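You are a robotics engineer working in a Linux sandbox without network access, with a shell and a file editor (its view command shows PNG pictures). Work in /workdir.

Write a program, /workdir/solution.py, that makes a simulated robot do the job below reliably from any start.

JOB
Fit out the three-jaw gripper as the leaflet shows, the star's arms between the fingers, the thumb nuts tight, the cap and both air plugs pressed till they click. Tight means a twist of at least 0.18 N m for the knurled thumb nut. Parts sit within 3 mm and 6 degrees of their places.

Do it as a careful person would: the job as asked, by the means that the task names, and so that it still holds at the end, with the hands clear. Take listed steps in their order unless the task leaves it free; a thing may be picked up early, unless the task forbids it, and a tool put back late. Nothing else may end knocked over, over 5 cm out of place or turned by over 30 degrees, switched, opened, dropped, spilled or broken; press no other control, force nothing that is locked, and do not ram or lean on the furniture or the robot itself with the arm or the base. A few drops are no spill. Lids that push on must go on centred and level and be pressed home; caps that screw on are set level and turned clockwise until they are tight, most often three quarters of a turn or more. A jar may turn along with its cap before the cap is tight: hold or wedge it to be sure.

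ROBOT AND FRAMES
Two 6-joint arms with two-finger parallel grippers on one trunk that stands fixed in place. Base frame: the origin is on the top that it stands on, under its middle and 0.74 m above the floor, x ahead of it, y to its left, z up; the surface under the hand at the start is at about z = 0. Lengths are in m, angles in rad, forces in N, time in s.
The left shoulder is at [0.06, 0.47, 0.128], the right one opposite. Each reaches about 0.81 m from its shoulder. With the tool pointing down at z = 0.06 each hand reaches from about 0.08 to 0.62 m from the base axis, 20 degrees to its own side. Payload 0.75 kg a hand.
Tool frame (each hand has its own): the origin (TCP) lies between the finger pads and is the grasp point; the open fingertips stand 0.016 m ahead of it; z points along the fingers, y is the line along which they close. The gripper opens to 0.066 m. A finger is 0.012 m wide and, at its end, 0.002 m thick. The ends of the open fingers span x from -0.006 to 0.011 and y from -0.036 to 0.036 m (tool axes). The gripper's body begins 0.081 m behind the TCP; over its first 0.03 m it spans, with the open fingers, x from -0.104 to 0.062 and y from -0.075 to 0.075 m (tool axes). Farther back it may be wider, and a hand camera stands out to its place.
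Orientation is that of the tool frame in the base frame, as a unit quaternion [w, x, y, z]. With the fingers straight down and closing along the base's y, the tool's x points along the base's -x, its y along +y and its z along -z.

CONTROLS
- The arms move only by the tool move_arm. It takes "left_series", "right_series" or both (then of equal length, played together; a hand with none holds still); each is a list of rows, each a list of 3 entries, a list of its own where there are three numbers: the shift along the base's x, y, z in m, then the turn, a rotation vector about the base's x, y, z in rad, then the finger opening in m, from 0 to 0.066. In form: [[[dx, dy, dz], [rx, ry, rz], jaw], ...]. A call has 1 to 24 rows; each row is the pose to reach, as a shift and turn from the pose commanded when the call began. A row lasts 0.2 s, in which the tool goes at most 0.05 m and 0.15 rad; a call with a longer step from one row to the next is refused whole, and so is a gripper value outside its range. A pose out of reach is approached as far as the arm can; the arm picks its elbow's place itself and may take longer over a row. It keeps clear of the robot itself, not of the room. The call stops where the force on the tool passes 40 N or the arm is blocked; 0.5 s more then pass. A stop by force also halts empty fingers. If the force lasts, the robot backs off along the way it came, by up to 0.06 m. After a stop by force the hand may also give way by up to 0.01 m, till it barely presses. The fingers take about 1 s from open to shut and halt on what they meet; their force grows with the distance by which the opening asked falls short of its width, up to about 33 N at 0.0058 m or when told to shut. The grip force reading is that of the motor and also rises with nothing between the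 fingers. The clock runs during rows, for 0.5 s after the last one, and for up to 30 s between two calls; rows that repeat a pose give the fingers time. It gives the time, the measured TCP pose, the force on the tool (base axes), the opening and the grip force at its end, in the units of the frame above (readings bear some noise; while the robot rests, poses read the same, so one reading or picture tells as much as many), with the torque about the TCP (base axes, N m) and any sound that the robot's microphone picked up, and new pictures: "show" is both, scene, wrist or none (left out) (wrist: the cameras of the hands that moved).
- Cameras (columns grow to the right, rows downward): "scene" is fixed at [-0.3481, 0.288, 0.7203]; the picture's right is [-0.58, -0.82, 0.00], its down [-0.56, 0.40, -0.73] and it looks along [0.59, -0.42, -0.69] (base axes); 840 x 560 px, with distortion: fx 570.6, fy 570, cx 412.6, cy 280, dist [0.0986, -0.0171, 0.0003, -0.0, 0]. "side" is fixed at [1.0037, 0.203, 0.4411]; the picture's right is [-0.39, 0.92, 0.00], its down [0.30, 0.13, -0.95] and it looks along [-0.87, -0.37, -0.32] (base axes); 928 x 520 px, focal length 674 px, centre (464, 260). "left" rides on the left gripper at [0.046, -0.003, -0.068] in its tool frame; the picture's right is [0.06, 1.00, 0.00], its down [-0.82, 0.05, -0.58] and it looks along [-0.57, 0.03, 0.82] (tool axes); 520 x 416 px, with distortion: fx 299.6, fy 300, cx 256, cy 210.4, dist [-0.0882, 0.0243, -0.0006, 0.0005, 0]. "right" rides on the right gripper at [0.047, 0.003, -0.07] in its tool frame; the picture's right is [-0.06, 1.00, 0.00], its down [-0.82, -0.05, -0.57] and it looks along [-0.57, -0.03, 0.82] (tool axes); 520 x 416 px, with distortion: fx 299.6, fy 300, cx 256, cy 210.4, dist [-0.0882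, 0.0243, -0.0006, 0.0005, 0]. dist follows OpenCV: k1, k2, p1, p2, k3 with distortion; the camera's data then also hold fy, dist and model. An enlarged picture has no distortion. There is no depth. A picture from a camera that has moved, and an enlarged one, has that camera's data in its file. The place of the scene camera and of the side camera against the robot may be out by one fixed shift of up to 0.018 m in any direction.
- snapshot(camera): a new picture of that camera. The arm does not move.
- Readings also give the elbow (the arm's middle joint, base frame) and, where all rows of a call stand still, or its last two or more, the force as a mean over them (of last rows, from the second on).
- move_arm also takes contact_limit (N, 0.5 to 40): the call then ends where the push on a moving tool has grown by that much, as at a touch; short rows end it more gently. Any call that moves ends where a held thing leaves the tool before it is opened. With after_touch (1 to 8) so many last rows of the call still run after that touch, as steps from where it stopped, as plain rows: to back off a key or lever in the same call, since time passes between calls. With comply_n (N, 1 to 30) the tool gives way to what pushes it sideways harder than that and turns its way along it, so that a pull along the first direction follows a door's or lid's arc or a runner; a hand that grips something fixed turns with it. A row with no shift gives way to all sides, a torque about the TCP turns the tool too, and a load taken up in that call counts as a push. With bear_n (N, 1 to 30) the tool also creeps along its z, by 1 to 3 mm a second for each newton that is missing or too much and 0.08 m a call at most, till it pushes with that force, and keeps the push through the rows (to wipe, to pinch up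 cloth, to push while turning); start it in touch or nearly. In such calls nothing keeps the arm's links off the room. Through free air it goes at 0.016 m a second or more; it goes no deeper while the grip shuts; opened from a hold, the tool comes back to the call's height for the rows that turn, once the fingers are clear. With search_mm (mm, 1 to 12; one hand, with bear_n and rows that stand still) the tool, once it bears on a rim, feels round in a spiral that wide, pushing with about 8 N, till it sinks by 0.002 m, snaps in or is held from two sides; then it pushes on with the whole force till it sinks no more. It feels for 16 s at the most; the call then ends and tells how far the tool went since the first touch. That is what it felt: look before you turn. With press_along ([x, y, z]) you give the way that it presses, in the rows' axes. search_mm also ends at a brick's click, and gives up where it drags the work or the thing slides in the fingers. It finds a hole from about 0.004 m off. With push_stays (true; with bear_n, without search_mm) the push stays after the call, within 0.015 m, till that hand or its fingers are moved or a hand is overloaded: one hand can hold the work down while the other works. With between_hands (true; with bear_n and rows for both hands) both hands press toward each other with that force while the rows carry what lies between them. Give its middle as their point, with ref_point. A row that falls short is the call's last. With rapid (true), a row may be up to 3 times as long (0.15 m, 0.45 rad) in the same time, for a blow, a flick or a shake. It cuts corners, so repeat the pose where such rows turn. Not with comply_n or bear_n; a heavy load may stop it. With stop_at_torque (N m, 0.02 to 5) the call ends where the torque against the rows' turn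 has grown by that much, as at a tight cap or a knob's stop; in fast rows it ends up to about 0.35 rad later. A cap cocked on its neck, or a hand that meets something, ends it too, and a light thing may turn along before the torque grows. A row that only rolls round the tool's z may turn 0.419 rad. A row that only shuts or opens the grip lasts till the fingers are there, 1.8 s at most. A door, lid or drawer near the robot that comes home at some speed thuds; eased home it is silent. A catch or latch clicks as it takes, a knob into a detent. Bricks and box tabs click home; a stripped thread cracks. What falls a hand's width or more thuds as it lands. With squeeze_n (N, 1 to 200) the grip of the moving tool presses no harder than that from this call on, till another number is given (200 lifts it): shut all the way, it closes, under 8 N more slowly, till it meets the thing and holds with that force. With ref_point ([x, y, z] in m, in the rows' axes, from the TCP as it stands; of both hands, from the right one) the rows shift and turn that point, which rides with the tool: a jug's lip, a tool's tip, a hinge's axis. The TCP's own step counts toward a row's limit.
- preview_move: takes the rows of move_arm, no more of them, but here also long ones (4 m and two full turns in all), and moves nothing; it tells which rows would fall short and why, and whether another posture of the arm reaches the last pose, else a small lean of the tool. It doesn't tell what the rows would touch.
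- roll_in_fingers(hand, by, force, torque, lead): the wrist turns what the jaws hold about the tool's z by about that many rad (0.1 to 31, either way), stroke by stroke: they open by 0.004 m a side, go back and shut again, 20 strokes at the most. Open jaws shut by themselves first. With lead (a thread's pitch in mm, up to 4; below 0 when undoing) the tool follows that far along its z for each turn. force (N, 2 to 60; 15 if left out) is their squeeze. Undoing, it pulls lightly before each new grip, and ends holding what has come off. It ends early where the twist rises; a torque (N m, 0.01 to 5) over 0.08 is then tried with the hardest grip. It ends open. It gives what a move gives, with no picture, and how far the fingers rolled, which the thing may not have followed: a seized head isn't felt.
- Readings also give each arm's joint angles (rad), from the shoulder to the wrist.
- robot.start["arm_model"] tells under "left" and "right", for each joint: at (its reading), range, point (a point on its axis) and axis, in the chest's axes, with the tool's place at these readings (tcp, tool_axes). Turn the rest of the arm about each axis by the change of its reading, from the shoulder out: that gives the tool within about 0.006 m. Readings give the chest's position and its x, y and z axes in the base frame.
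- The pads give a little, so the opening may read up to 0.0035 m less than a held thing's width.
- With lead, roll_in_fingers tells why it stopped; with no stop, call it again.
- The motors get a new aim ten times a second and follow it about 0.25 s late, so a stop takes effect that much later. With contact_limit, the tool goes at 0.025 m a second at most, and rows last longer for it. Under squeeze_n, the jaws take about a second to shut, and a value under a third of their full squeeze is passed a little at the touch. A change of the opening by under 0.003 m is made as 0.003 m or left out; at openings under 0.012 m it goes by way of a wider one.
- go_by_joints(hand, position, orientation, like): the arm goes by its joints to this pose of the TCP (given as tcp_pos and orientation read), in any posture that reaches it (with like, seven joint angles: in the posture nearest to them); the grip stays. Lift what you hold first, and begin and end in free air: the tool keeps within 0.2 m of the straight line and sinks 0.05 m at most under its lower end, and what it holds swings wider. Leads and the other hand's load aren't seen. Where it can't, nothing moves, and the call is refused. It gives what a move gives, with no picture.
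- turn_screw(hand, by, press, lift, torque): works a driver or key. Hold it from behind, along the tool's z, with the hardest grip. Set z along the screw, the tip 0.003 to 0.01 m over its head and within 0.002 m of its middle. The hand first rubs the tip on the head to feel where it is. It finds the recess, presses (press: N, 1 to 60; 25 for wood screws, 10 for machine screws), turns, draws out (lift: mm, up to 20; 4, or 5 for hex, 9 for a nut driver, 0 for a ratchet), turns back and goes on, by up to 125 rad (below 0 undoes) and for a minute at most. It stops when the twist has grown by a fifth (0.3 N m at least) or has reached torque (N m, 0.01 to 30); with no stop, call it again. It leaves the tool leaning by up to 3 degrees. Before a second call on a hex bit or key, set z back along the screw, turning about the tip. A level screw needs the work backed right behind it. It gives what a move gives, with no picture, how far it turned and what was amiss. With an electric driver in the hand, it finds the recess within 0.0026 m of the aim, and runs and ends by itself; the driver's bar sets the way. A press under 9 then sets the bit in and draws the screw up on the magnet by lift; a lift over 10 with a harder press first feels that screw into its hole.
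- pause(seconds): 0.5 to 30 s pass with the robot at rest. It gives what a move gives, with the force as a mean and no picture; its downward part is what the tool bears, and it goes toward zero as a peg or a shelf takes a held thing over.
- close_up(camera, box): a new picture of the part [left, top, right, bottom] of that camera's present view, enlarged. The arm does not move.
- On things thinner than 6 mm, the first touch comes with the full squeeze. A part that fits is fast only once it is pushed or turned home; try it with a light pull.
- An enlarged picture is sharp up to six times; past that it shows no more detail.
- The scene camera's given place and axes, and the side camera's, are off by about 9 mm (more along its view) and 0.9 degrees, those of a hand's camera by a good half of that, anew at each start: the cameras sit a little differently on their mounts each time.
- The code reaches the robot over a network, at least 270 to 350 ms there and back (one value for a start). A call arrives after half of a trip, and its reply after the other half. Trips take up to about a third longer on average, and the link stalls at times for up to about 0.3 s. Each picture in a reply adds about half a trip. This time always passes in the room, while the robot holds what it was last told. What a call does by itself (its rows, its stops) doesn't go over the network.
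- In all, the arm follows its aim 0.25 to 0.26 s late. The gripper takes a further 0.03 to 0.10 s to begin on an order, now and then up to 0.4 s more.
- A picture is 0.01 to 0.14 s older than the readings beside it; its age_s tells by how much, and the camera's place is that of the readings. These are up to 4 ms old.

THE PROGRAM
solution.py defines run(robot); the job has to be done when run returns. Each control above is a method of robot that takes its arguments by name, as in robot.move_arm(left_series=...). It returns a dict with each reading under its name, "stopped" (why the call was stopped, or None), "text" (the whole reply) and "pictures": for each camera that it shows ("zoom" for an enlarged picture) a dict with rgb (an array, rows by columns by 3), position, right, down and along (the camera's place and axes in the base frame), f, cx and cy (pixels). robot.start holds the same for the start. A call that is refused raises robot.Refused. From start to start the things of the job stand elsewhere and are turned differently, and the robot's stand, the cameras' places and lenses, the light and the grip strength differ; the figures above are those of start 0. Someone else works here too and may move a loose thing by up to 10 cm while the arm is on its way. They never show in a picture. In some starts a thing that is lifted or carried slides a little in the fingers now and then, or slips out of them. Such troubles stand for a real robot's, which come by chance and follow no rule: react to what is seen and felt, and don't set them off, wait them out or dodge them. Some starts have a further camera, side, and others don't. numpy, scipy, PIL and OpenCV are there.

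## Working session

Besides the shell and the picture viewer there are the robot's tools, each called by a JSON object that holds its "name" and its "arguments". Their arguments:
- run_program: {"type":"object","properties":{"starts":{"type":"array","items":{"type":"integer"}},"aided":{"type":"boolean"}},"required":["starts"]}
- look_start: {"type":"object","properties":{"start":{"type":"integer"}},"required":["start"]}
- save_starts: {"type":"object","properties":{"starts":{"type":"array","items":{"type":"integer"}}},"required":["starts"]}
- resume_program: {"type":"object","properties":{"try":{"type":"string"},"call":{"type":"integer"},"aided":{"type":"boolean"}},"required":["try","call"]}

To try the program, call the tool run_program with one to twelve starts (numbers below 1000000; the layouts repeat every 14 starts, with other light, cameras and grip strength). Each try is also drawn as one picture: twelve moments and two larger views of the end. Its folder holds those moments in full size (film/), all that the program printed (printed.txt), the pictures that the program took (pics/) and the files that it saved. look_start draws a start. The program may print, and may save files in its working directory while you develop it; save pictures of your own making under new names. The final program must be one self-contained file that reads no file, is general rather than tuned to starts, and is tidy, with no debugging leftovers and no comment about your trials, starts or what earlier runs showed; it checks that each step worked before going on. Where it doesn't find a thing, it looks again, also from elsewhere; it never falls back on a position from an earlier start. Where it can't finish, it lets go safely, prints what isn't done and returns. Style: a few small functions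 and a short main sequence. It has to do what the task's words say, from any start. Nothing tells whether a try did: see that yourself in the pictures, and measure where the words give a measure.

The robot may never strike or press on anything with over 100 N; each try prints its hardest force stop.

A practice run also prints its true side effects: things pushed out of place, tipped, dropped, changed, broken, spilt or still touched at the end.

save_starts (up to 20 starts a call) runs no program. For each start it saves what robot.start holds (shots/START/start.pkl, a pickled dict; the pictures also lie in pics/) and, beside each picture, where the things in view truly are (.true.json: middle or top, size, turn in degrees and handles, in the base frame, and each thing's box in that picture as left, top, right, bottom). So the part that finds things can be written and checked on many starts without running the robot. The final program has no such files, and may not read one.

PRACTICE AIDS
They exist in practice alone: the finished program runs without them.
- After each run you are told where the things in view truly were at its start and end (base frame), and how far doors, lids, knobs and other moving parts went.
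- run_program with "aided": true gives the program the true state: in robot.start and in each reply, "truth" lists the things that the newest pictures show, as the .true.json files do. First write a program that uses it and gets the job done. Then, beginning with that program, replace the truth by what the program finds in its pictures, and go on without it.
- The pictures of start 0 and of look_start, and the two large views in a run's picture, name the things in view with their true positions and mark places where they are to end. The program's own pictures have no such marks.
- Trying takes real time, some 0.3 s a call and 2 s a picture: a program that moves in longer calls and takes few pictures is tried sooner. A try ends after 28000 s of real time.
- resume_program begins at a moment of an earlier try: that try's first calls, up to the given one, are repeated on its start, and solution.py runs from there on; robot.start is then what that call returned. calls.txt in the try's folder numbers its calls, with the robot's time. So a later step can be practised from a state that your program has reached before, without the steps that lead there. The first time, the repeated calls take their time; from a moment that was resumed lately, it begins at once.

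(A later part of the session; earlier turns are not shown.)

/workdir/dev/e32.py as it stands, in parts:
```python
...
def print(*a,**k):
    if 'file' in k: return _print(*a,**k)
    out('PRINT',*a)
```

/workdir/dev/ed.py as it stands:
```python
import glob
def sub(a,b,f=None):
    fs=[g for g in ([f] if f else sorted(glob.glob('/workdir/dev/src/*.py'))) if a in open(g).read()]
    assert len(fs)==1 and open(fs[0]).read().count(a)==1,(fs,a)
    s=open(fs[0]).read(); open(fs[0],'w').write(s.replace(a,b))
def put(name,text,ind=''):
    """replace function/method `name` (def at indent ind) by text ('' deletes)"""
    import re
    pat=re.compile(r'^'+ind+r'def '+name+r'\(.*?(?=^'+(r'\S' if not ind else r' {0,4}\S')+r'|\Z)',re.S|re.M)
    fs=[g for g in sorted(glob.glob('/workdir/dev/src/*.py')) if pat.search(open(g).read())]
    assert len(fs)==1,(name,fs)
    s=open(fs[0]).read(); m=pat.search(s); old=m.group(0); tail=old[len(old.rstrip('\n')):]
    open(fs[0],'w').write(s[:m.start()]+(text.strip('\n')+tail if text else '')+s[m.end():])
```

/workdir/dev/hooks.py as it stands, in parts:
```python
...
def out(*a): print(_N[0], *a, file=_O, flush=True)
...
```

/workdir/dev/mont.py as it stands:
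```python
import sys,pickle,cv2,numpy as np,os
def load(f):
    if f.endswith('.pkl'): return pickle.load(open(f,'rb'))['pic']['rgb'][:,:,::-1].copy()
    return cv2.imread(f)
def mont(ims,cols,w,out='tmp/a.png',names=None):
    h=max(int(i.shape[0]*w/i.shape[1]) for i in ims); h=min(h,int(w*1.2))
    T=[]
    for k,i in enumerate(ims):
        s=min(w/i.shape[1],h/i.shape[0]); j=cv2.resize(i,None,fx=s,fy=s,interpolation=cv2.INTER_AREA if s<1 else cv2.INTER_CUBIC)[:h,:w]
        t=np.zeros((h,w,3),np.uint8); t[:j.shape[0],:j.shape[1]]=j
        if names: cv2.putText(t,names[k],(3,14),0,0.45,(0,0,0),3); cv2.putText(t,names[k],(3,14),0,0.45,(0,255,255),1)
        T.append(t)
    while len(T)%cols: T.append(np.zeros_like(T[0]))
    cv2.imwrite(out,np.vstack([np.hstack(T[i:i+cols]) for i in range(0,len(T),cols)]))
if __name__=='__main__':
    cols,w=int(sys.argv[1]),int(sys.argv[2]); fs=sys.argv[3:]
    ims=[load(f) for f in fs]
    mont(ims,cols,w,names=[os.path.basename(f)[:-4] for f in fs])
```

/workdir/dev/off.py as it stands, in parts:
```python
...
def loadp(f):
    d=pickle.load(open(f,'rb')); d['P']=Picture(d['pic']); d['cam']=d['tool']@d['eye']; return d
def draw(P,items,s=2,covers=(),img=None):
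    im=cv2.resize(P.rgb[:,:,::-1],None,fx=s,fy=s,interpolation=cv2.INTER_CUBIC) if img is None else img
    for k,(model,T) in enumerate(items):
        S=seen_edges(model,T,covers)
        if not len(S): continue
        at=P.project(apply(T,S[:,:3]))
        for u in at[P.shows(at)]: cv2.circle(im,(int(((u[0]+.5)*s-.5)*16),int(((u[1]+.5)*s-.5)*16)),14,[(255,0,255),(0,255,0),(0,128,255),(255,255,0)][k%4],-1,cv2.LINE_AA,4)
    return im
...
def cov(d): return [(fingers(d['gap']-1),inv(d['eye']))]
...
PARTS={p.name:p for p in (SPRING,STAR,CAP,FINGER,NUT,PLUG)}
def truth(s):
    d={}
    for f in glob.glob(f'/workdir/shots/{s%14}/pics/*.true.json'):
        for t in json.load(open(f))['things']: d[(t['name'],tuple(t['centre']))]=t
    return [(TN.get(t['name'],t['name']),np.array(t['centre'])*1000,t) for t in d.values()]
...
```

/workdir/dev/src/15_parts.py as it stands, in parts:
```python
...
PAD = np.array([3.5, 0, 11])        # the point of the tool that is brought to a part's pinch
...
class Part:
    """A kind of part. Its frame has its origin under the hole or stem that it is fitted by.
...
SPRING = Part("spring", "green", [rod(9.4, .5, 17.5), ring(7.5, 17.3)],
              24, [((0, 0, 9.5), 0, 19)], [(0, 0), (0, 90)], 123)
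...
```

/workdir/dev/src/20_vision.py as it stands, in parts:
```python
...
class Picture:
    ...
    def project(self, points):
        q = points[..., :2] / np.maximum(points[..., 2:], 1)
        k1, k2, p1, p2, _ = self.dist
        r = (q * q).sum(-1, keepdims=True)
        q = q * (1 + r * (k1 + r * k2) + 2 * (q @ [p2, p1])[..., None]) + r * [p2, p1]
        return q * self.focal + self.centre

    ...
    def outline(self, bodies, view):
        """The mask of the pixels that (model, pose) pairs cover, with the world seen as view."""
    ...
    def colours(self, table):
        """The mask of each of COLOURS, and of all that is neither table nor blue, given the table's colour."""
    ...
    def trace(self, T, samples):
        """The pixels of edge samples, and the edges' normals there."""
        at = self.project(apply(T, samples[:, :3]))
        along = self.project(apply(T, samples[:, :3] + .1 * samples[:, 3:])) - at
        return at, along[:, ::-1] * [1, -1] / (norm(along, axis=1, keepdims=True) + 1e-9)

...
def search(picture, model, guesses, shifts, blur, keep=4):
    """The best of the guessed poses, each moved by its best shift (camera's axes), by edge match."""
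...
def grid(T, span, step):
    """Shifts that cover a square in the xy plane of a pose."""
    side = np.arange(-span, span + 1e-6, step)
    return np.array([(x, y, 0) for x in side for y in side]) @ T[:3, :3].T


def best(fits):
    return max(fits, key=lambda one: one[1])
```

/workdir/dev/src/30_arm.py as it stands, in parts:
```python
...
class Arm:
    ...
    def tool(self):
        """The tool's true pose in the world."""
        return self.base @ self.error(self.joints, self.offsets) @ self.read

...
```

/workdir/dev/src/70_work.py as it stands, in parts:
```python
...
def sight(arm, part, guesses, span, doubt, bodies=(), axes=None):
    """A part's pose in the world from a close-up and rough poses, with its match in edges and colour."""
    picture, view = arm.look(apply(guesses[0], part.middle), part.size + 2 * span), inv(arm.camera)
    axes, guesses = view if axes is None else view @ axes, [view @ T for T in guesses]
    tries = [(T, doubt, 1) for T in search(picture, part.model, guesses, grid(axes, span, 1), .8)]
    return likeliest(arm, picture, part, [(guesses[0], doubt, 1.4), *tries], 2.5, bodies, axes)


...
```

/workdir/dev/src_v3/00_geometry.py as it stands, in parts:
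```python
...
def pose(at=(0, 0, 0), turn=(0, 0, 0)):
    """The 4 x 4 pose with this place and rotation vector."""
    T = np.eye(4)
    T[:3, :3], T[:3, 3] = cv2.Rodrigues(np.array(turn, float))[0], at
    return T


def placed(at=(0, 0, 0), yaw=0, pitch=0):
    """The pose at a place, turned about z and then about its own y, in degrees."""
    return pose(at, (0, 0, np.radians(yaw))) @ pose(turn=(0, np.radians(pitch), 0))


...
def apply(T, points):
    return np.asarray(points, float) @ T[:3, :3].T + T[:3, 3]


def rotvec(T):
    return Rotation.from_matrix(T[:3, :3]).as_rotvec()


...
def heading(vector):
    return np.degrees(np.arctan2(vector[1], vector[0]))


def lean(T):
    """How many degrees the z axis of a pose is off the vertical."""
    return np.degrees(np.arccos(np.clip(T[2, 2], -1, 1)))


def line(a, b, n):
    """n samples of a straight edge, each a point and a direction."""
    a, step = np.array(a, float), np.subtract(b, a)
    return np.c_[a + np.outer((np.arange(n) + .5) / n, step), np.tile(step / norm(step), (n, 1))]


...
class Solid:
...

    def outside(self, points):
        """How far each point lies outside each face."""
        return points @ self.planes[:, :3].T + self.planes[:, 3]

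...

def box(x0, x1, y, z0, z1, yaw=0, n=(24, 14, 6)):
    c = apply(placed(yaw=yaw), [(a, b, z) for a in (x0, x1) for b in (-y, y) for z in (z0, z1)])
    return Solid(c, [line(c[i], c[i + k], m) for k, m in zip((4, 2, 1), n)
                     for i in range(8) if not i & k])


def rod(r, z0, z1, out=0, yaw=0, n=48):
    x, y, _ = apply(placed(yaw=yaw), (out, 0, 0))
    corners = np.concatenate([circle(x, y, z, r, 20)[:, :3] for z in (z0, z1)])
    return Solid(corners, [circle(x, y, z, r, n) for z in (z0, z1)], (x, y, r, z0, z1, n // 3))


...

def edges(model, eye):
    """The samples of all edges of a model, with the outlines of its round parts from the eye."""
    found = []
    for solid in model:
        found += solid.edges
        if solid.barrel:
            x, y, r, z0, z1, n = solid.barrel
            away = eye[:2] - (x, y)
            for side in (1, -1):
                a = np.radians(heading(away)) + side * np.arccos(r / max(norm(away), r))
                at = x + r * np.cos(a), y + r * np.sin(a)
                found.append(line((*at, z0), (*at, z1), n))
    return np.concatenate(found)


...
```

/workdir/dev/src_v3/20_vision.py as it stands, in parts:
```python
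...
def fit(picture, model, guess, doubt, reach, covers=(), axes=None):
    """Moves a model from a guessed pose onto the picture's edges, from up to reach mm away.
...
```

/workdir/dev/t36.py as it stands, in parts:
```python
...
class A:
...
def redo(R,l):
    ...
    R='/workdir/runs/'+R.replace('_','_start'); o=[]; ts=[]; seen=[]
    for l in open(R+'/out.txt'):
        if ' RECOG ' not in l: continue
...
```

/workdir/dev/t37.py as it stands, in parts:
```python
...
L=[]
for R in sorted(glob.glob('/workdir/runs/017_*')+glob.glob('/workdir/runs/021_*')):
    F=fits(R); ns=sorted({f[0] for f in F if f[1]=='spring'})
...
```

View /workdir/tmp/a.png

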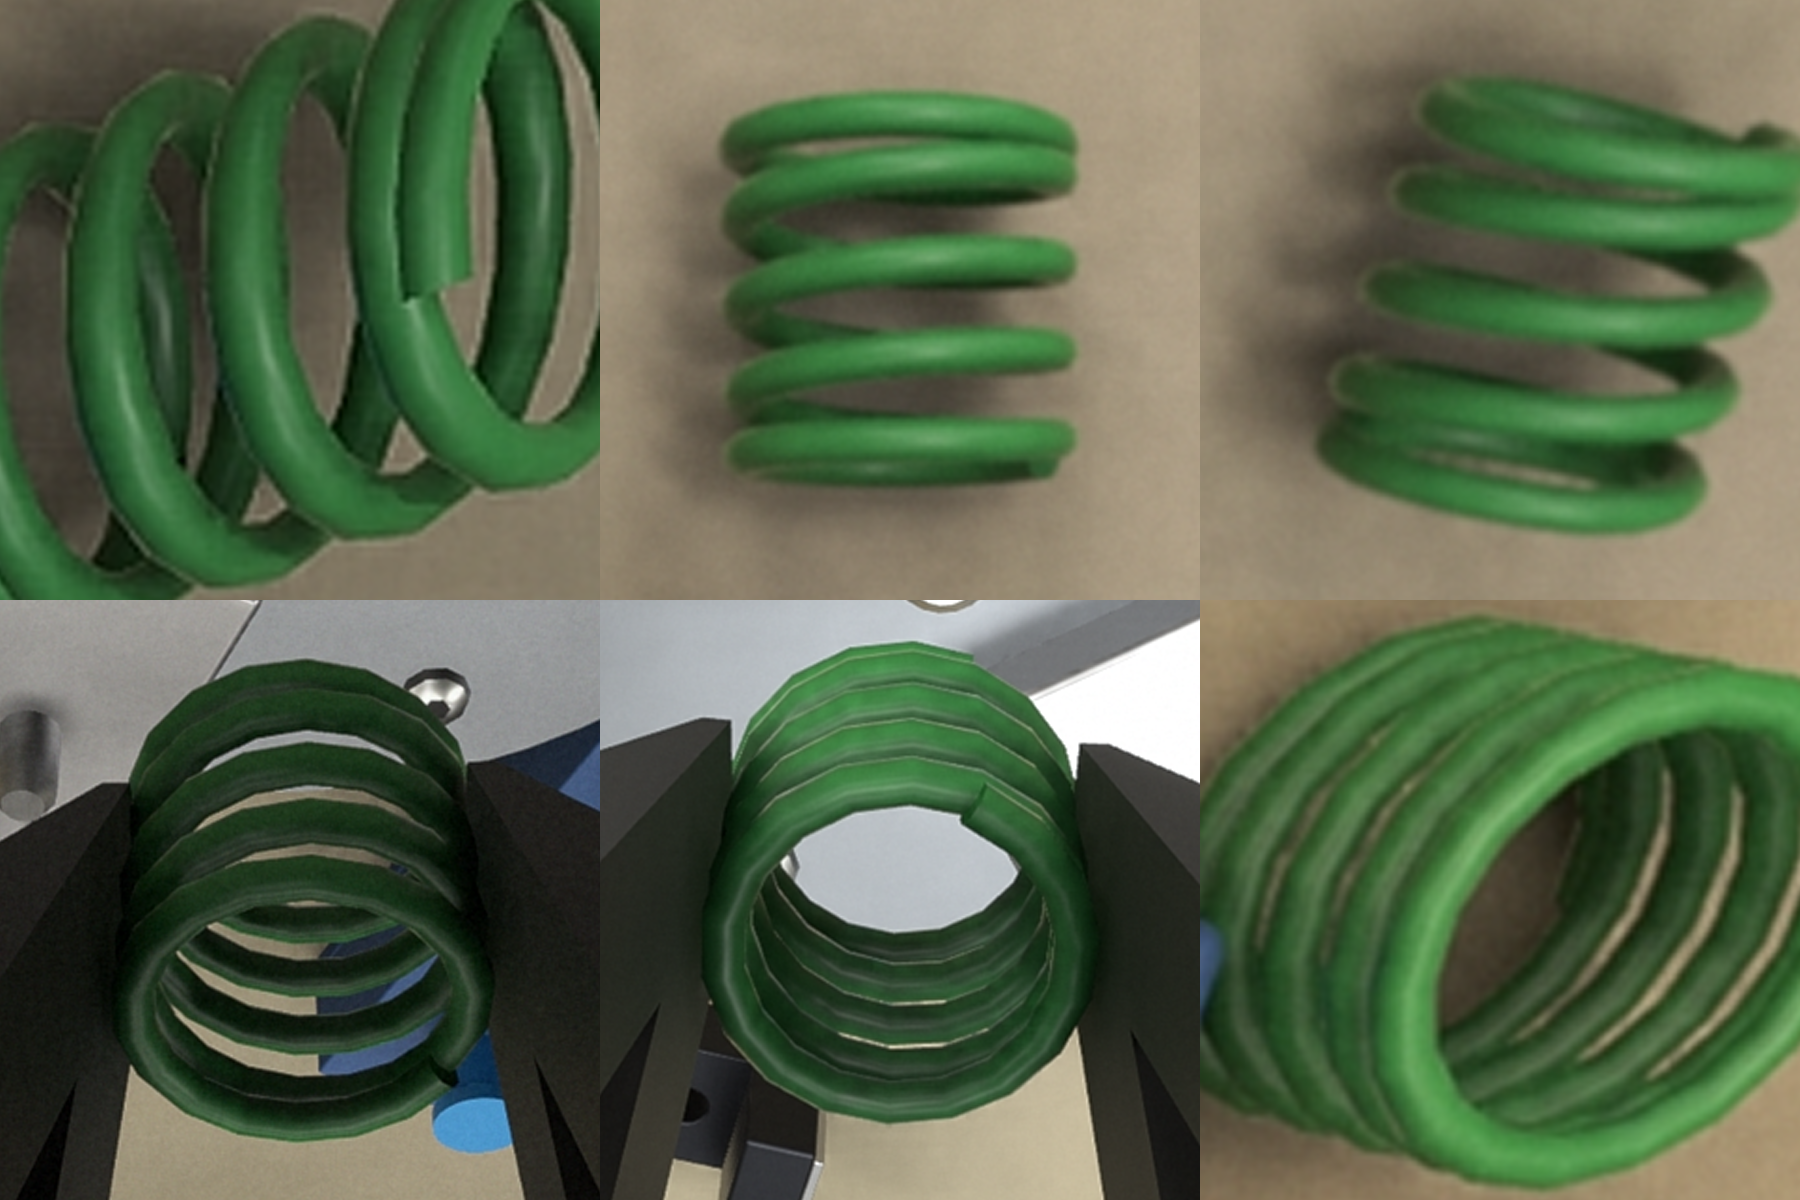

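```bash
cd /workdir/dev; cp -r src src_v4; python3 - <<'E'
from ed import *
sub('''    def outside(self, points):''','''    def seen_from(self, eye):
        """Its edges, with the outline of a round side as seen from a point."""
        if not self.barrel:
            return self.edges
        x, y, r, z0, z1, n = self.barrel
        away = eye[:2] - (x, y)
        sides = np.radians(heading(away)) + np.arccos(r / max(norm(away), r)) * np.array([1, -1])
        return self.edges + [line((*at, z0), (*at, z1), n) for at in zip(x + r * np.cos(sides), y + r * np.sin(sides))]

    def outside(self, points):''')
sub('''def box(x0''','''class Coil:
    """A wire wound round the z axis, given by its height after so many turns."""

    def __init__(self, radius, wire, turns, heights):
        turn = np.arange(0, turns[-1], 1 / 30)
        a, self.wire = 2 * np.pi * turn, wire
        self.path = np.c_[radius * np.cos(a), radius * np.sin(a), np.interp(turn, turns, heights)]
        self.along = unit(np.gradient(self.path, axis=0))

    def seen_from(self, eye):
        aside = self.wire * unit(np.cross(self.along, self.path - eye))
        return [np.c_[self.path + side * aside, self.along] for side in (1, -1)]

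    def hides(self, points, eye):
        depths = unit(points - eye) @ (self.path - eye).T
        crossed = norm(self.path - eye, axis=1) ** 2 - depths ** 2 < .9 * self.wire ** 2
        return (crossed & (depths < norm(points - eye, axis=1)[:, None] - self.wire)).any(1)


def box(x0''')
put('edges','''def edges(model, eye):
    return np.concatenate([edge for solid in model for edge in solid.seen_from(eye)])
''')
sub('''def rotvec(T):''','''def unit(vectors):
    return vectors / (norm(vectors, axis=-1, keepdims=True) + 1e-9)


def rotvec(T):''')
sub('''        return at, along[:, ::-1] * [1, -1] / (norm(along, axis=1, keepdims=True) + 1e-9)''','''        return at, unit(along[:, ::-1] * [1, -1])''')
E
cat > t38.py <<'E'
from off import *
L=pickle.load(open('/workdir/tmp/springs.pkl','rb'))
def mk(p):
    R,w,N,e,d,H=p
    return [Coil(R,w,(0,e,N-e,N),(w,w+d,H-w-d,H-w))]
p=[8.4,1.1,4.9,.75,.3,18]
sel=[('021_start32',49),('021_start29',112),('021_start29',94),('017_start36',83),('017_start40',75),('017_start35',48)]
ims=[];res=[]
for R,n in sel:
    d=loadp(f'/workdir/runs/{R}/p{n:04d}.pkl'); T=[l for l in L if l[0].endswith(R) and l[1]==n][0][2]; P=d['P']
    g=cv2.cvtColor(P.rgb,cv2.COLOR_RGB2HSV); m=(abs(g[...,0]-60.)<20)&(g[...,1]>90); c=np.argwhere(m).mean(0)[::-1]
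    mid=apply(T,(0,0,9)); ray=np.r_[(c-P.centre)/P.focal,1]
    if not d['held']: ray_w=d['cam'][:3,:3]@ray; mid=ray*(11-d['cam'][2,3])/ray_w[2]
    model=mk(p)
    G=[pose(mid)@placed(yaw=y,pitch=pi)@placed(yaw=ph)@pose((0,0,-9)) for y in range(0,360,20) for pi in range(10,91,15) for ph in range(0,360,60)]
    t=time.time(); S=search(P,model,G,grid(np.eye(4),3,1),.5,12); t1=time.time()
    T,m=best(fit(P,model,T,(3,3,3,10,10,30),1.5,cov(d)) for T in S); print(R,n,round(m,2),lean(d['cam']@T),t1-t,time.time()-t1)
    res.append((R,n,T)); im=draw(P,[(model,T)],2,cov(d)); c=P.project(apply(T,(0,0,9)))*2; s=P.focal[0]/norm(T[:3,3])*17*2
    ims.append(cv2.warpAffine(im,np.array([[s/300,0,c[0]-s],[0,s/300,c[1]-s]]),(600,600),flags=cv2.INTER_CUBIC|cv2.WARP_INVERSE_MAP))
pickle.dump(res,open('/workdir/tmp/sp2.pkl','wb'))
cv2.imwrite('/workdir/tmp/a.png',np.vstack([np.hstack(ims[:3]),np.hstack(ims[3:])]))
E
python3 t38.py
```

```text
021_start32 49 0.63 141.955543763837 0.6113705635070801 0.18796658515930176
021_start29 112 0.21 84.15557016099201 0.5765895843505859 0.19272756576538086
021_start29 94 0.46 89.659135825892 0.602694034576416 0.18544960021972656
017_start36 83 0.47 173.3195543406042 0.6318373680114746 0.1900339126586914
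017_start40 75 0.34 163.6742187538705 0.6286561489105225 0.17997431755065918
017_start35 48 0.45 173.03193380508446 0.587874174118042 0.17772531509399414
```

View /workdir/tmp/a.png

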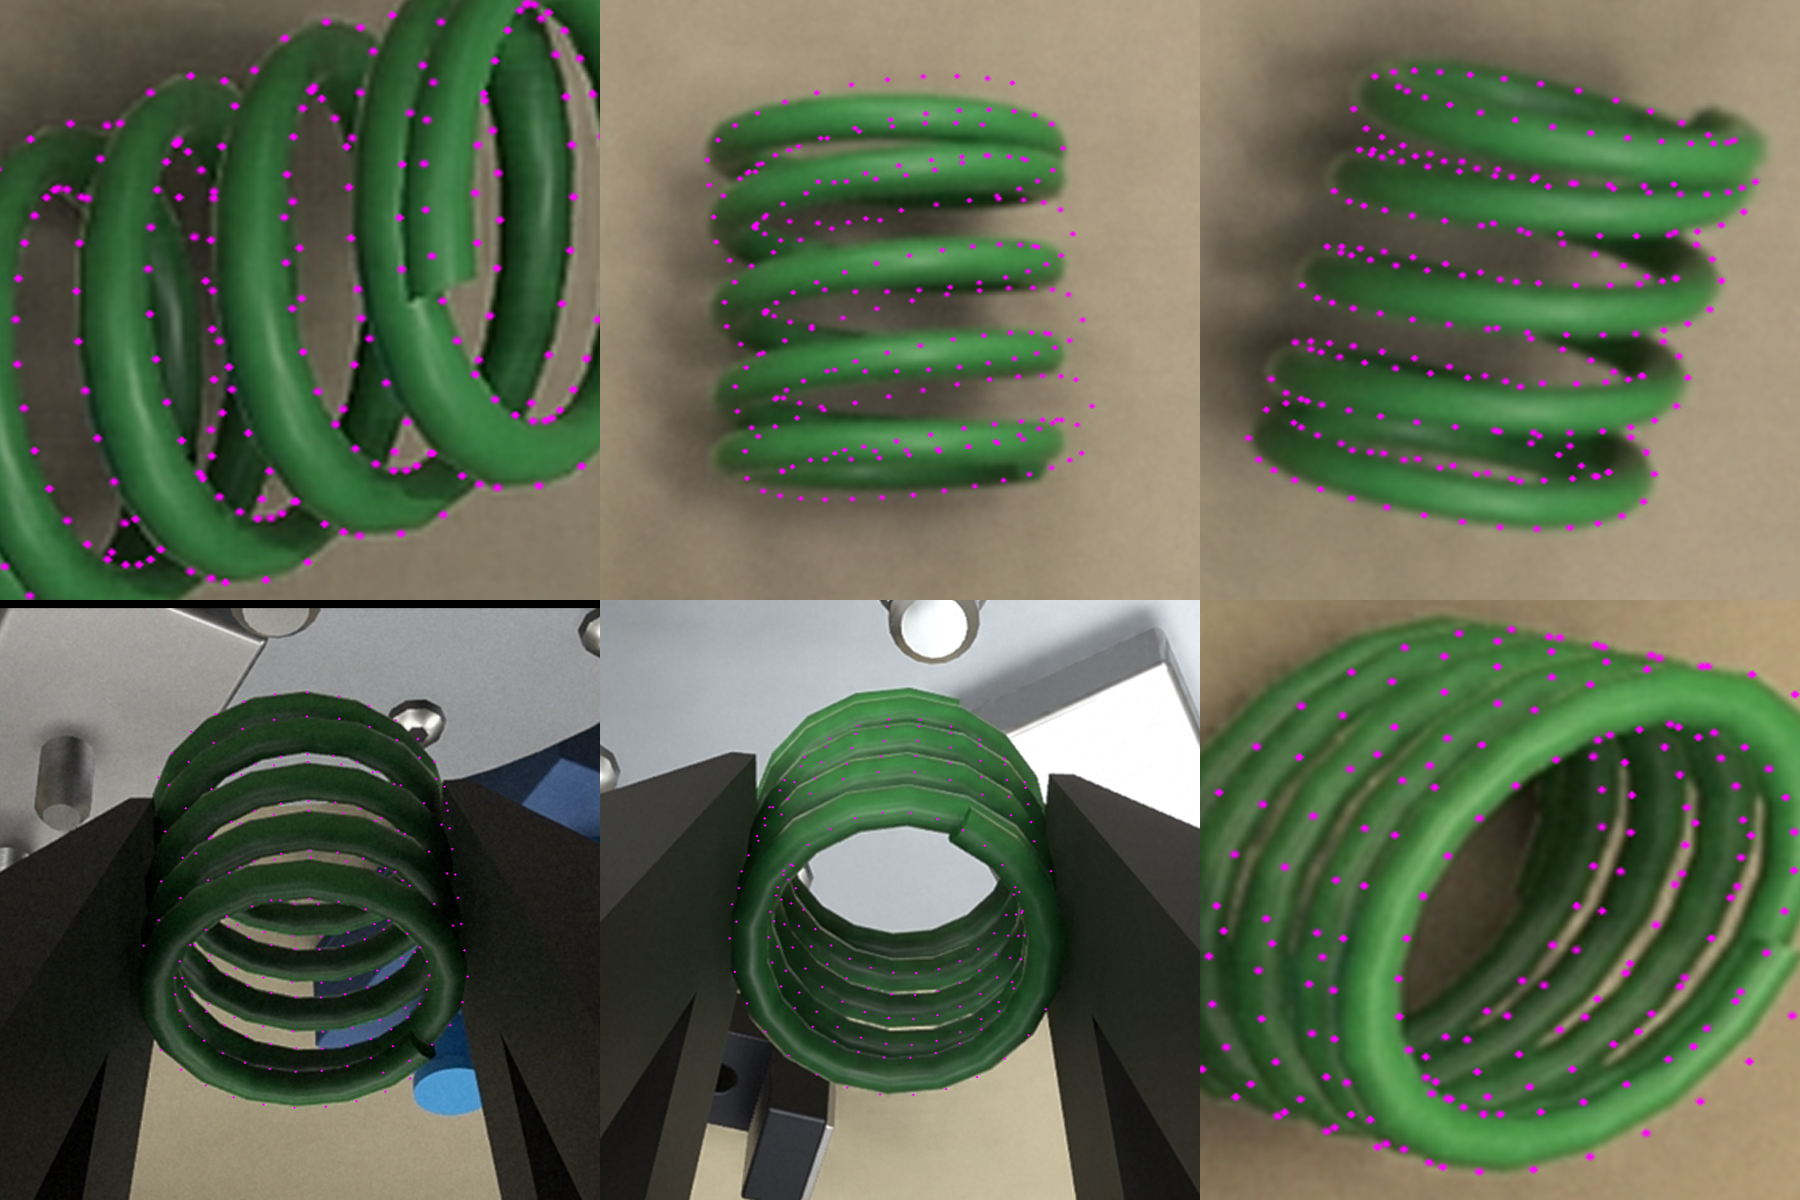

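```bash
cd /workdir/dev; cat > t39.py <<'E'
"""reference spring poses by mask render-and-compare"""
from off import *
from scipy.optimize import minimize
L=pickle.load(open('/workdir/tmp/springs.pkl','rb'))
def mk(p):
    R,w,N,e,d,H=p
    return Coil(R,w,(0,e,N-e,N),(w,w+d,H-w-d,H-w))
class Ref:
    def __init__(s,R,n,T):
        s.d=d=loadp(f'{R}/p{n:04d}.pkl'); P=s.P=d['P']
        m=P.colours(d['table'])['green']; s.ok=m.sum()>200
        if not s.ok: return
        c=np.argwhere(m).mean(0)[::-1]; mid=apply(T,(0,0,9)); ray=np.r_[(c-P.centre)/P.focal,1]
        if not d['held']:
            rw=d['cam'][:3,:3]@ray; h=apply(d['cam'],mid)[2]; mid=ray*((11 if h<50 else 91)-d['cam'][2,3])/rw[2]
        s.mid=mid; s.k=k=mid[2]/P.focal[0]*3.; s.c=c; M=np.array([[1/k,0,c[0]-64/k],[0,1/k,c[1]-64/k]])
        big=cv2.GaussianBlur(np.float32(m),(0,0),.5/k)
        s.m=cv2.warpAffine(big,M,(128,128),flags=cv2.INTER_LINEAR|cv2.WARP_INVERSE_MAP)
        f=np.float32(P.outline(cov(d),np.eye(4)))
        s.w=1-(cv2.warpAffine(f,M,(128,128),flags=cv2.INTER_LINEAR|cv2.WARP_INVERSE_MAP))*(s.m<.5)
        s.rgb=cv2.warpAffine(P.rgb,M,(128,128),flags=cv2.INTER_LINEAR|cv2.WARP_INVERSE_MAP)
    def render(s,coil,T):
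        q=apply(T,coil.path); u=(s.P.project(q)-s.c)*s.k+64; im=np.zeros((384,384),np.uint8)
        th=2*coil.wire*s.P.focal[0]/q[:,2]*s.k*3
        for i in range(0,len(u)-1,15): cv2.polylines(im,[np.int32((u[i:i+16]*3+1)*16)],False,255,int(round(th[i:i+16].mean()-.5)),8,4)
        return np.float32(cv2.resize(im,(128,128),interpolation=cv2.INTER_AREA))/255
    def cost(s,coil,T,b=0):
        e=(s.render(coil,T)-s.m)*s.w
        if b: e=cv2.GaussianBlur(e,(0,0),b)
        return (e*e).sum()/s.m.sum()
    def polish(s,coil,T,bs=(2,1),it=5):
        C=pose((0,0,9)); st=np.array([.3,.3,.3,.03,.03,.15])
        for b in bs:
            r=lambda T:cv2.GaussianBlur((s.render(coil,T)-s.m)*s.w,(0,0),b).ravel()
            mv=lambda T,x:T@C@pose(x[:3],x[3:])@inv(C)
            for _ in range(it):
                e=r(T); J=np.stack([(r(mv(T,x))-e) for x in np.diag(st)],1)
                x=-np.linalg.solve(J.T@J+np.eye(6)*.3,J.T@e); T=mv(T,x*st)
        return T,-s.cost(coil,T)
    def solve(s,coil):
        G=[pose(s.mid)@placed(yaw=y,pitch=pi)@placed(yaw=ph)@pose((0,0,-9)) for y in range(0,360,20) for pi in range(10,91,15) for ph in range(0,360,90)]
        G.sort(key=lambda T:s.cost(coil,T,2))
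        F=sorted((s.polish(coil,T,(2.5,),4) for T in G[:14]),key=lambda f:-f[1])
        return best(s.polish(coil,T@placed(yaw=y),(1.5,.8),4) for T,_ in F[:2] for y in (0,120,240))
p=[8.4,1.1,4.9,.75,.3,18]
if __name__=='__main__':
    sel=[('021_start32',49),('021_start29',112),('021_start29',94),('017_start36',83),('017_start40',75),('017_start35',48)]
    rs=[Ref(*[l for l in L if l[0].endswith(R) and l[1]==n][0][:3]) for R,n in sel]
    Ts=[]
    for r in rs:
        t=time.time(); T,c=r.solve(mk(p)); Ts.append(T); print(round(c,3),round(lean(r.d['cam']@T)),apply(r.d['cam']@T,(0,0,9)),time.time()-t)
    for it in range(6):
        for i,dp in enumerate([.1,.06,.1,.15,.3,.2]):
            if i==0: continue
            sc=[]
            for sg in (0,1,-1):
                q=list(p); q[i]+=sg*dp; F=[r.polish(mk(q),T,(.8,),2) for r,T in zip(rs,Ts)]; sc.append((sum(f[1] for f in F),q,[f[0] for f in F]))
            c,p,Ts=max(sc,key=lambda x:x[0])
        p[0]=9.5-p[1]
        print(np.round(p,2),c/6)
    cv2.imwrite('/workdir/tmp/a.png',cv2.resize(np.hstack([np.uint8(255*np.dstack([r.m*0,r.m,r.render(mk(p),T)])) for r,T in zip(rs,Ts)]),None,fx=2.3,fy=2.3))
E
python3 t39.py
```

```text
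-0.138 143 [194.92 284.63   7.05] 0.3872706890106201
-0.045 90 [-128.26  277.2    12.62] 0.38805246353149414
-0.039 90 [-128.13  276.71   10.28] 0.3909263610839844
-0.296 174 [  0.1   -0.14 154.04] 0.3884575366973877
-0.172 128 [ -0.83   0.79 162.42] 0.3956141471862793
-0.075 178 [205.52 306.44   7.2 ] 0.402050256729126
[ 8.4   1.1   4.9   0.75  0.3  18.  ] -0.14167677
[ 8.34  1.16  4.8   0.75  0.3  18.2 ] -0.15206206
[ 8.28  1.22  4.8   0.75  0.3  18.2 ] -0.16271527
[ 8.28  1.22  4.8   0.75  0.3  18.2 ] -0.1762539
[ 8.28  1.22  4.8   0.75  0.3  18.2 ] -0.19397283
[ 8.28  1.22  4.8   0.75  0.3  18.2 ] -0.20997517
```

View /workdir/tmp/a.png

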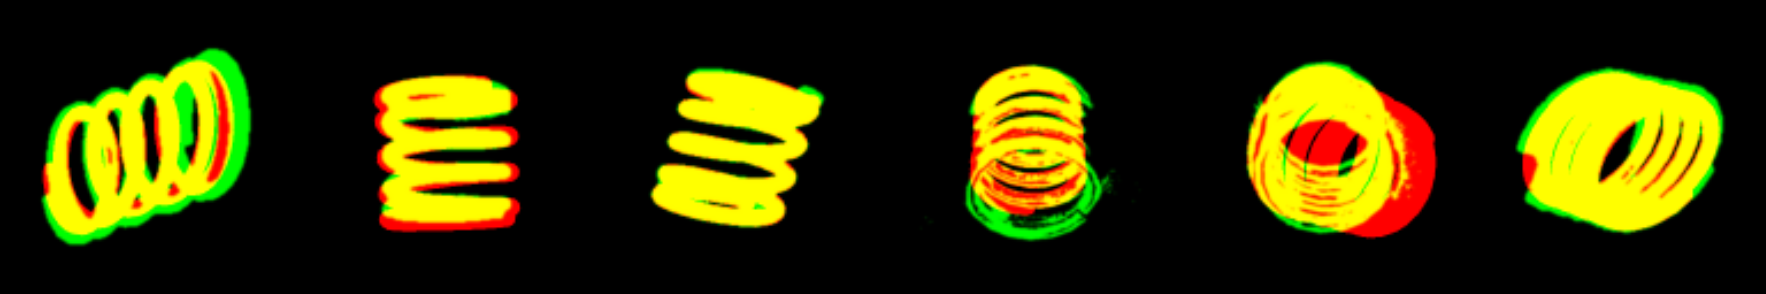

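```bash
cd /workdir/dev; cat > t40.py <<'E'
"""spring model variants on in-hand pictures (first inspect after a pick -> chain)"""
from off import *
from t36 import A
import off
L=pickle.load(open('/workdir/tmp/springs.pkl','rb'))
class Wall(Solid):
    """A thin round wall."""
    def hides(self, points, eye):
        _, _, r, z0, z1, _ = self.barrel
        r-=1.1
        ray=eye-points
        a,b,c=(ray[:,:2]**2).sum(1)+1e-9,(ray*points)[:,:2].sum(1),(points[:,:2]**2).sum(1)-r*r
        root=np.sqrt(np.maximum(b*b-a*c,0))
        t=np.array([-b-root,-b+root])/a
        z=points[:,2]+t*ray[:,2]
        return ((root>0)&(t>0)&(z>z0)&(z<z1)).any(0)
def wall(r,z0,z1):
    s=rod(r,z0,z1); w=Wall(s.corners,[],s.barrel); return w
V={'solid':SPRING.model,
   'tube':[wall(9.4,1.6,16.4),Coil(8.35,1.1,(0,1),(1.4,1.4)),Coil(8.35,1.1,(0,1),(16.6,16.6))],
   'coil':[Coil(8.35,1.1,(0,.75,4.15,4.9),(1.1,1.4,16.6,16.9))]}
def part(k):
    p=Part('spring','green',V[k],24,[((0,0,9.5),0,19)],[(0,0),(0,90)],123); return p
if __name__=='__main__':
  ims=[]; prevR=None
  for R,n,T,m,h in L:
    if not h: continue
    d=loadp(f'{R}/p{n:04d}.pkl'); a=A(d)
    if R!=prevR or n>prevn+15 and False: H={k:d['held'][1] for k in V}; H0=d['held'][1]
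    prevR,prevn=R,n
    row=[]; s=''
    for k in V:
        p=part(k); held=H0; t=time.time()
        G=[a.tool@placed(PAD,0,pi)@pose(-PAD)@held@placed(yaw=y) for pi in (0,-12,12,-25,25) for y in (range(0,360,45) if k=='coil' else [0])]
        T,m,c=sight(a,p,G,5,(2,1,2,2,5,2 if k!='coil' else 20),axes=a.tool)
        Tt=inv(a.tool)@T; dm=apply(Tt,(0,0,9))-apply(held,(0,0,9)); ax=np.degrees(np.cross(held[:3,2],Tt[:3,2]))
        s+=f' | {m:.2f} {c:.2f} '+' '.join('%4.1f'%x for x in dm)+' %3.0f %3.0f'%(ax[0],ax[1])
        row.append(draw(d['P'],[(p.model,inv(d['cam'])@T)],1,cov(d))[20:380,130:390])
    print(R[14:].replace('start',''),n,s,flush=True); cv2.imwrite('/workdir/tmp/sp_%s_%d.png'%(R[14:].replace('start',''),n),np.hstack(row))
E
python3 t40.py
```

```text
017_28 79  | 0.45 0.71 -0.3  0.6  0.3  -0  -2 | 0.43 0.72 -0.3  0.6  0.0   0   0 | 0.45 0.72  0.2  0.6 -1.1   0  -1
017_28 82  | 0.43 0.71 -0.3  0.6  0.4  -0  -2 | 0.46 0.72 -0.3  0.6  0.1   0   0 | 0.47 0.70  0.2  0.6 -1.1   0  -0
017_29 73  | 0.40 0.68 -0.1  0.0  1.2  -1  -1 | 0.35 0.68  0.2 -0.0  0.3   0  -0 | 0.39 0.67  0.2 -0.0  0.8  -0  -2
017_29 77  | 0.43 0.71  0.1  0.0  0.9  -0  -2 | 0.43 0.71  0.2  0.0  0.3   0  -0 | 0.33 0.70  0.5 -0.0  0.4  -0  -1
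017_30 74  | 0.46 0.72 -1.8  0.2  2.7   2   6 | 0.42 0.73  0.0  0.2  0.1  -0   1 | 0.43 0.71  0.2  0.2 -0.5  -0  -0
017_30 77  | 0.38 0.65 -1.5 -0.1  2.4   0   6 | 0.32 0.67  0.1  0.2  0.2  -0  -1 | 0.55 0.65  0.2  0.1 -0.5  -0  -0
017_31 77  | 0.50 0.73 -0.4 -1.6  0.7   0  -1 | 0.45 0.74 -0.7 -1.6  0.4  -1  -2 | 0.44 0.74  0.1 -1.8 -1.3  -2  -2
017_31 81  | 0.37 0.74 -0.4 -1.8  1.2  -1  -2 | 0.36 0.74 -0.8 -1.6  0.7  -1  -3 | 0.35 0.74  0.0 -1.8 -0.9  -2  -2
017_33 73  | 0.66 0.77  0.6  0.5  1.0   1  -2 | 0.53 0.79  0.7  0.4  0.4   2  -3 | 0.62 0.79  0.8  0.6  0.5   0  -0
017_33 77  | 0.44 0.73  0.4  0.4  1.4   0  -2 | 0.41 0.75  0.7  0.4  0.5   1  -3 | 0.39 0.75  0.1  0.5  0.6  -0  -4
017_35 98  | 0.44 0.71 -0.2 -0.7  0.8  -1  -2 | 0.37 0.71  0.0 -0.7  0.1  -1  -1 | 0.38 0.71  0.6 -0.7 -0.4  -1  -1
017_35 102  | 0.37 0.66 -0.4 -0.7  1.1  -0  -1 | 0.38 0.67 -0.1 -0.8  0.3  -0  -0 | 0.41 0.65 -0.2 -0.7  0.7  -0  -0
017_35 120  | 0.34 0.65 -0.5 -0.7  0.9  -1  -5 | 0.39 0.66 -0.3 -0.7  0.2  -0  -4 | 0.37 0.66 -0.3 -0.7  0.5  -1  -4
017_35 125  | 0.43 0.68 -0.5 -0.7  0.9  -1  -5 | 0.42 0.68 -0.3 -0.7  0.2  -0  -3 | 0.46 0.68 -0.4 -0.7  0.6  -1  -4
017_35 148  | 0.51 0.72  4.1  0.0  2.2   1   8 | 0.44 0.74  4.4  0.2  1.3   0  10 | 0.56 0.72  4.5  0.2  0.9   0  10
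017_35 151  | 0.38 0.71  3.6 -0.2  2.7  -1  13 | 0.44 0.73  4.4  0.2  1.2   0  11 | 0.52 0.73  4.3  0.1  1.7   1  11
017_36 79  | 0.29 0.66 -0.9 -0.7  1.1  -1   3 | 0.29 0.67  0.2 -0.8 -0.4   0  -2 | 0.36 0.60  0.6 -0.7 -0.2   0  -0
017_36 83  | 0.38 0.60 -0.3 -0.7  0.3  -0  -3 | 0.30 0.62  0.6 -0.7 -1.2  -0  -2 | 0.47 0.60  0.3 -0.7 -0.9  -0   0
017_37 80  | 0.48 0.77 -1.6 -0.1  2.6  -1   7 | 0.52 0.78 -0.1 -0.2 -0.2  -0   1 | 0.58 0.76  0.0 -0.2 -0.3  -0   0
017_37 84  | 0.38 0.74 -1.5 -0.2  2.5  -2   5 | 0.47 0.76 -0.1 -0.2 -0.2  -0   1 | 0.52 0.73  0.1 -0.2 -0.4  -0   0
017_38 90  | 0.39 0.72 -0.3 -0.7  0.7  -1   6 | 0.37 0.68  0.4 -0.7 -0.5  -0   2 | 0.47 0.73  0.7 -0.7 -1.2   0   0
017_38 94  | 0.43 0.71 -0.3 -0.7  0.6  -1   6 | 0.39 0.67  0.3 -0.7 -0.2  -0   2 | 0.50 0.71  0.8 -0.8 -1.3   0   0
017_39 71  | 0.39 0.70 -0.9 -1.3  1.4  -1  -1 | 0.37 0.72 -0.4 -1.6  0.4  -1  -1 | 0.41 0.70 -0.4 -1.5  0.6  -1  -1
017_39 75  | 0.36 0.67 -0.7 -1.4  1.0  -1  -3 | 0.40 0.68 -0.6 -1.4  0.6  -0   0 | 0.50 0.67 -0.3 -1.5  0.1  -1  -1
017_40 71  | 0.44 0.73  0.5  1.0  0.8   0  -3 | 0.39 0.74 -0.0  0.8  1.1   2  -3 | 0.53 0.73  0.7  1.0  0.3   0  -1
017_40 75  | 0.49 0.69  0.4  1.0  1.0   0  -3 | 0.48 0.70  0.1  0.8  0.9   2  -3 | 0.56 0.70  0.5  1.0  0.7  -0  -1
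017_40 91  | 0.53 0.62 -0.8  1.0  2.5  -0  -5 | 0.48 0.63  0.4  1.0  0.2  -0  -7 | 0.34 0.64  0.6  0.9 -0.5   0  -7
017_41 75  | 0.50 0.74 -0.1  1.1  0.5  -1  -2 | 0.39 0.74  0.1  1.1 -0.1  -0  -0 | 0.46 0.75  0.0  1.1  0.1   0  -0
017_41 79  | 0.40 0.71 -0.1  1.1  0.5  -1  -2 | 0.36 0.72 -0.6  1.0  0.5   1  -3 | 0.46 0.72  0.0  1.1  0.1   0  -0
021_28 115  | 0.54 0.67  0.5  0.0  1.2  -0  -2 | 0.43 0.68  0.5  0.0  0.9   0   0 | 0.54 0.68  0.7  0.1  0.4   0  -0
021_28 119  | 0.55 0.71  0.5  0.0  1.1   0  -2 | 0.53 0.73  0.5  0.0  0.8   0   0 | 0.53 0.72  0.6  0.0  0.4   0  -0
021_29 126  | 0.45 0.70  0.1 -4.1  1.2  -0  -8 | 0.30 0.71  0.4 -4.1  0.9   0  -9 | 0.47 0.72 -0.2 -3.9  2.3   1 -13
021_29 131  | 0.43 0.67 -0.1 -4.1  1.8   0  -9 | 0.30 0.67  0.8 -4.3  0.3  -0  -9 | 0.32 0.68  0.3 -4.1  1.1   0  -9
021_30 110  | 0.49 0.71 -0.8 -0.3  0.8   1  -2 | 0.42 0.73 -0.4 -0.1  0.4   1  -1 | 0.43 0.72  0.0 -0.2 -0.7  -1  -1
021_30 114  | 0.42 0.70 -0.8 -0.3  0.9   1  -2 | 0.40 0.72 -0.5 -0.2  0.5   1  -1 | 0.42 0.71 -0.1 -0.2 -0.6  -0  -1
021_31 116  | 0.48 0.73 -0.1 -1.4  1.5   0  -1 | 0.40 0.74 -0.4 -1.4  1.0  -1  -2 | 0.38 0.73  0.4 -1.6 -0.7  -2  -2
021_31 120  | 0.39 0.74 -0.1 -1.6  1.8  -1  -2 | 0.37 0.74 -0.3 -1.4  1.0  -1  -2 | 0.36 0.73  0.4 -1.6 -0.6  -2  -2
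021_32 108  | 0.57 0.75  0.0  1.3  0.0  -0  -2 | 0.51 0.77  0.3  1.2 -0.6   0   0 | 0.64 0.77  0.1  1.2 -0.2   0   0
021_32 112  | 0.59 0.73 -0.0  1.3  0.1  -1  -2 | 0.42 0.75  0.1  1.3 -0.0  -1  -1 | 0.51 0.73  0.5  1.2 -1.0  -0  -0
021_34 116  | 0.54 0.78  0.4 -0.1  0.5  -0  -2 | 0.40 0.79  0.5 -0.1  0.0   0  -0 | 0.39 0.79  0.6 -0.1  0.1   0  -1
021_34 120  | 0.53 0.75  0.4 -0.1  0.5  -0  -2 | 0.40 0.77  0.5 -0.1  0.1  -0  -0 | 0.38 0.76  0.8 -0.2 -0.3  -0  -1
021_38 149  | 0.46 0.77  0.4  1.5  0.0  -0  -3 | 0.37 0.77  1.1  1.3 -1.5  -0   1 | 0.60 0.79  1.3  1.2 -1.8  -0   0
021_38 153  | 0.40 0.76 -0.6  1.4  1.8  -1   4 | 0.38 0.76  1.0  1.3 -1.2  -0   1 | 0.39 0.78  0.8  1.2 -1.7  -0  -1
021_39 106  | 0.28 0.71  0.6 -0.8 -0.9  -0  -1 | 0.34 0.71  0.6 -0.7 -2.4  -1  -2 | 0.26 0.67 -0.3 -0.9 -0.1  -1  -1
021_39 110  | 0.42 0.74  0.7 -0.8 -1.4  -1  -2 | 0.42 0.70  0.1 -0.6 -1.1  -2  -3 | 0.27 0.71  0.4 -0.8 -1.4   0  -2
021_39 137  | 0.36 0.61  1.3 -0.2 -2.8   0  -2 | 0.39 0.64  0.6 -0.2 -2.2  -0  -2 | 0.34 0.59  1.1 -0.2 -2.0   1   0
021_39 141  | 0.34 0.70  0.9 -0.3 -1.6   1  -2 | 0.29 0.70  0.1 -0.4 -1.3   0  -1 | 0.37 0.70  0.9 -0.4 -2.5  -0  -1
```

```bash
cd /workdir/dev; cat > t41.py <<'E'
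from off import *
import t36,t40,re
from t40 import V,part
for s in range(14):
    print(s,[t.get('tilt') for n,c,t in truth(s) if n=='spring'],end='; ')
print()
ks=sys.argv[1:]
for R in sorted(glob.glob('/workdir/runs/017_*')+glob.glob('/workdir/runs/021_*')+glob.glob('/workdir/runs/016_*')):
    for l in open(R+'/out.txt'):
        if ' RECOG spring' not in l: continue
        s='';row=[]
        for k in ks:
            p=part(k); PARTS['spring']=p
            try: n,_,d,old,r,hover,t=t36.redo(R,l)
            except Exception as e: s=None; break
            s+=' | '+('None' if not r else '%s %3.0f %4.0f'%(' '.join('%4.0f'%x for x in r.middle),lean(r.pose),heading(r.pose[:,2]) if lean(r.pose)>3 else 0))
            row.append(draw(d['P'],[(p.model,inv(d['cam'])@r.pose)] if r else [],1,cov(d))[60:356,110:410])
        if s:
            print(R[14:].replace('start',''),n,'h' if hover else ' ',s,flush=True); cv2.imwrite('/workdir/tmp/sp_%s_%d.png'%(R[14:].replace('start',''),n),np.hstack(row))
E
timeout 570 python3 t41.py solid tube
```

```text
0 [0]; 1 [0]; 2 [0]; 3 [0]; 4 [38]; 5 [0]; 6 [0]; 7 [0]; 8 [0]; 9 [0]; 10 [0]; 11 [0]; 12 [0]; 13 [0]; 
016_28 45    |  126  103   13   0    0 |  127  103   11   0    0
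016_28 71 h  |  126  107   12   0    0 |  127  107   10   0    0
016_32 47    |  191  283   10 144 -127 |  192  285   11  38   52
016_32 62 h  |  192  286   13  40   51 |  191  285   13  40   52
016_33 49    | -168  181   13   0    0 | -167  181   12   0    0
016_33 66 h  | -170  177   13   0    0 | -172  175   12   0    0
016_34 36    |  -77  138   13   0    0 |  -77  140    8   0    0
016_34 67 h  |  -82  137   13   0    0 |  -82  137   12   0    0
016_34 71 h  |  -82  138   12   0    0 |  -81  138   11   0    0
016_40 40    |  131   79   16   0    0 |  133   86    8   0    0
016_40 63 h  |  138   85   13   0    0 |  135   84   12   0    0
016_41 54    |  119  215   12   0    0 |  118  216   12   0    0
016_41 69 h  |  121  214   13   0    0 |  120  213   11   0    0
017_28 43    |  126  105   11   0    0 |  126  103   11   0    0
017_28 71 h  |  126  107   11   0    0 |  123  108   10   0    0
017_29 51    | -144  288   15   4 -142 | -143  289   11   0    0
017_29 67 h  | -143  288   13   0    0 | -143  288    9   0    0
017_30 37    |  -17 -111   16  10 -104 |  -17 -110   11   0    0
017_30 68 h  |  -18 -108   11   0    0 |  -20 -107   10   0    0
017_31 66    |  -62  296   13   0    0 |  -62  297   13   0    0
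017_31 71 h  |  -64  295   12   0    0 |  -62  297   10   0    0
017_33 50    | -168  180   13   0    0 | -167  180   12   0    0
017_33 67 h  | -170  176   13   0    0 | -172  175   12   0    0
017_35 48    |  206  307   11   0    0 |  206  306    9   0    0
017_35 65 h  | None | None
017_35 76    |  252  285   11   0    0 |  252  285    9   0    0
017_35 92 h  |  252  284   11   0    0 |  252  283    8   0    0
017_35 141 h  |  209    3   11   0    0 |  210    2    9   0    0
017_36 37    |  -71 -105   11   0    0 |  -71 -106   12   0    0
017_36 73 h  |  -72 -105   11   0    0 |  -71 -106   10   0    0
017_37 36    | -128  133   12   0    0 | -127  127   15   0    0
017_37 72 h  | -131  132   13   4   90 | -130  132   10   0    0
017_38 39    | None | None
017_38 71    | -135  163   11   0    0 | -134  164   10   0    0
017_38 82 h  | -135  163   11   0    0 | -135  163    9   0    0
017_39 50    |   83  258   24   0    0 |   83  258   23   0    0
017_39 65 h  |   85  256   24   0    0 |   85  255   23   0    0
017_40 40    |  131   79   16   0    0 |  132   85    8   0    0
017_40 63 h  |  138   86   14   0    0 |  135   84   12   0    0
017_41 53    |  119  215   12   0    0 |  118  216   12   0    0
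017_41 68 h  |  121  215   13   0    0 |  121  215   12   0    0
021_28 46    |  126  105   12   0    0 |  127  104   10   0    0
021_28 73 h  |  126  107   11   0    0 |  124  109   10   0    0
021_28 94    |  125  104   12   0    0 |  126  102   11   0    0
021_28 109 h  |  125  106   12   0    0 |  123  108   11   0    0
021_29 55    | -145  288   14   4 -142 | -144  289   10   0    0
021_29 72 h  | -143  288   12   0    0 | -143  288    9   0    0
021_29 94    | -133  274   17 154   38 | None
021_29 97    | -132  277   13 160    3 | -129  278    7  90  -37
021_29 112 h  | -127  276    9 103  -34 | None
021_29 118 h  | -131  279   13  77  144 | -128  277    8  90  144
021_30 39    |  -18 -111   16  10 -104 |  -17 -111   11   0    0
021_30 67 h  |  -18 -109   11   0    0 |  -18 -108   10   0    0
021_30 87    | -100 -155   11   0    0 |  -99 -156   11   0    0
021_30 104 h  | -100 -153   11   0    0 | -102 -152   10   0    0
021_31 53    |  -62  297   14   0    0 |  -62  297   12   0    0
021_31 71 h  |  -61  297   12   0    0 |  -63  294   11   0    0
021_31 96    |  -73  289   12   0    0 |  -73  290   12   0    0
021_31 109 h  |  -73  291   12   0    0 |  -73  291   10   0    0
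021_32 49    |  195  286    9  80   34 |  193  286   11 144 -128
021_32 64 h  |  193  286   13  40   51 |  192  285   11  40   52
021_32 86    |  220  312   11   0    0 |  219  312   11   0    0
021_32 100 h  |  221  312   11   0    0 |  220  311   10   0    0
021_34 38    |  -78  137   11   0    0 |  -78  139    8   0    0
021_34 72 h  |  -82  137   12   0    0 |  -81  138   11   0    0
021_34 93    |  -73  146   11   0    0 |  -73  147   12   0    0
021_34 110 h  |  -76  144   13   0    0 |  -77  142   11   0    0
021_38 39    | None | None
021_38 75    | -135  164   12   0    0 | -135  165   11   0    0
021_38 80 h  | -139  163   12   0    0 | -135  164   11   0    0
021_38 98    | -171  209   15   0    0 | -172  208   10   0    0
021_38 115 h  | None | None
021_38 126    | -165  269   11   0    0 | -164  269   10   0    0
021_38 143 h  | -165  269   11   0    0 | -166  267   10   0    0
021_39 51    |   84  258   24   0    0 |   84  258   23   0    0
021_39 66 h  |   87  255   19   0    0 |   85  257   23   0    0
021_39 84    |   80  253   24   0    0 |   80  253   22   0    0
021_39 100 h  |   83  251   19   0    0 |   81  251   23   0    0
021_39 127 h  |  136    8   11   0    0 |  137    8    9   0    0
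```

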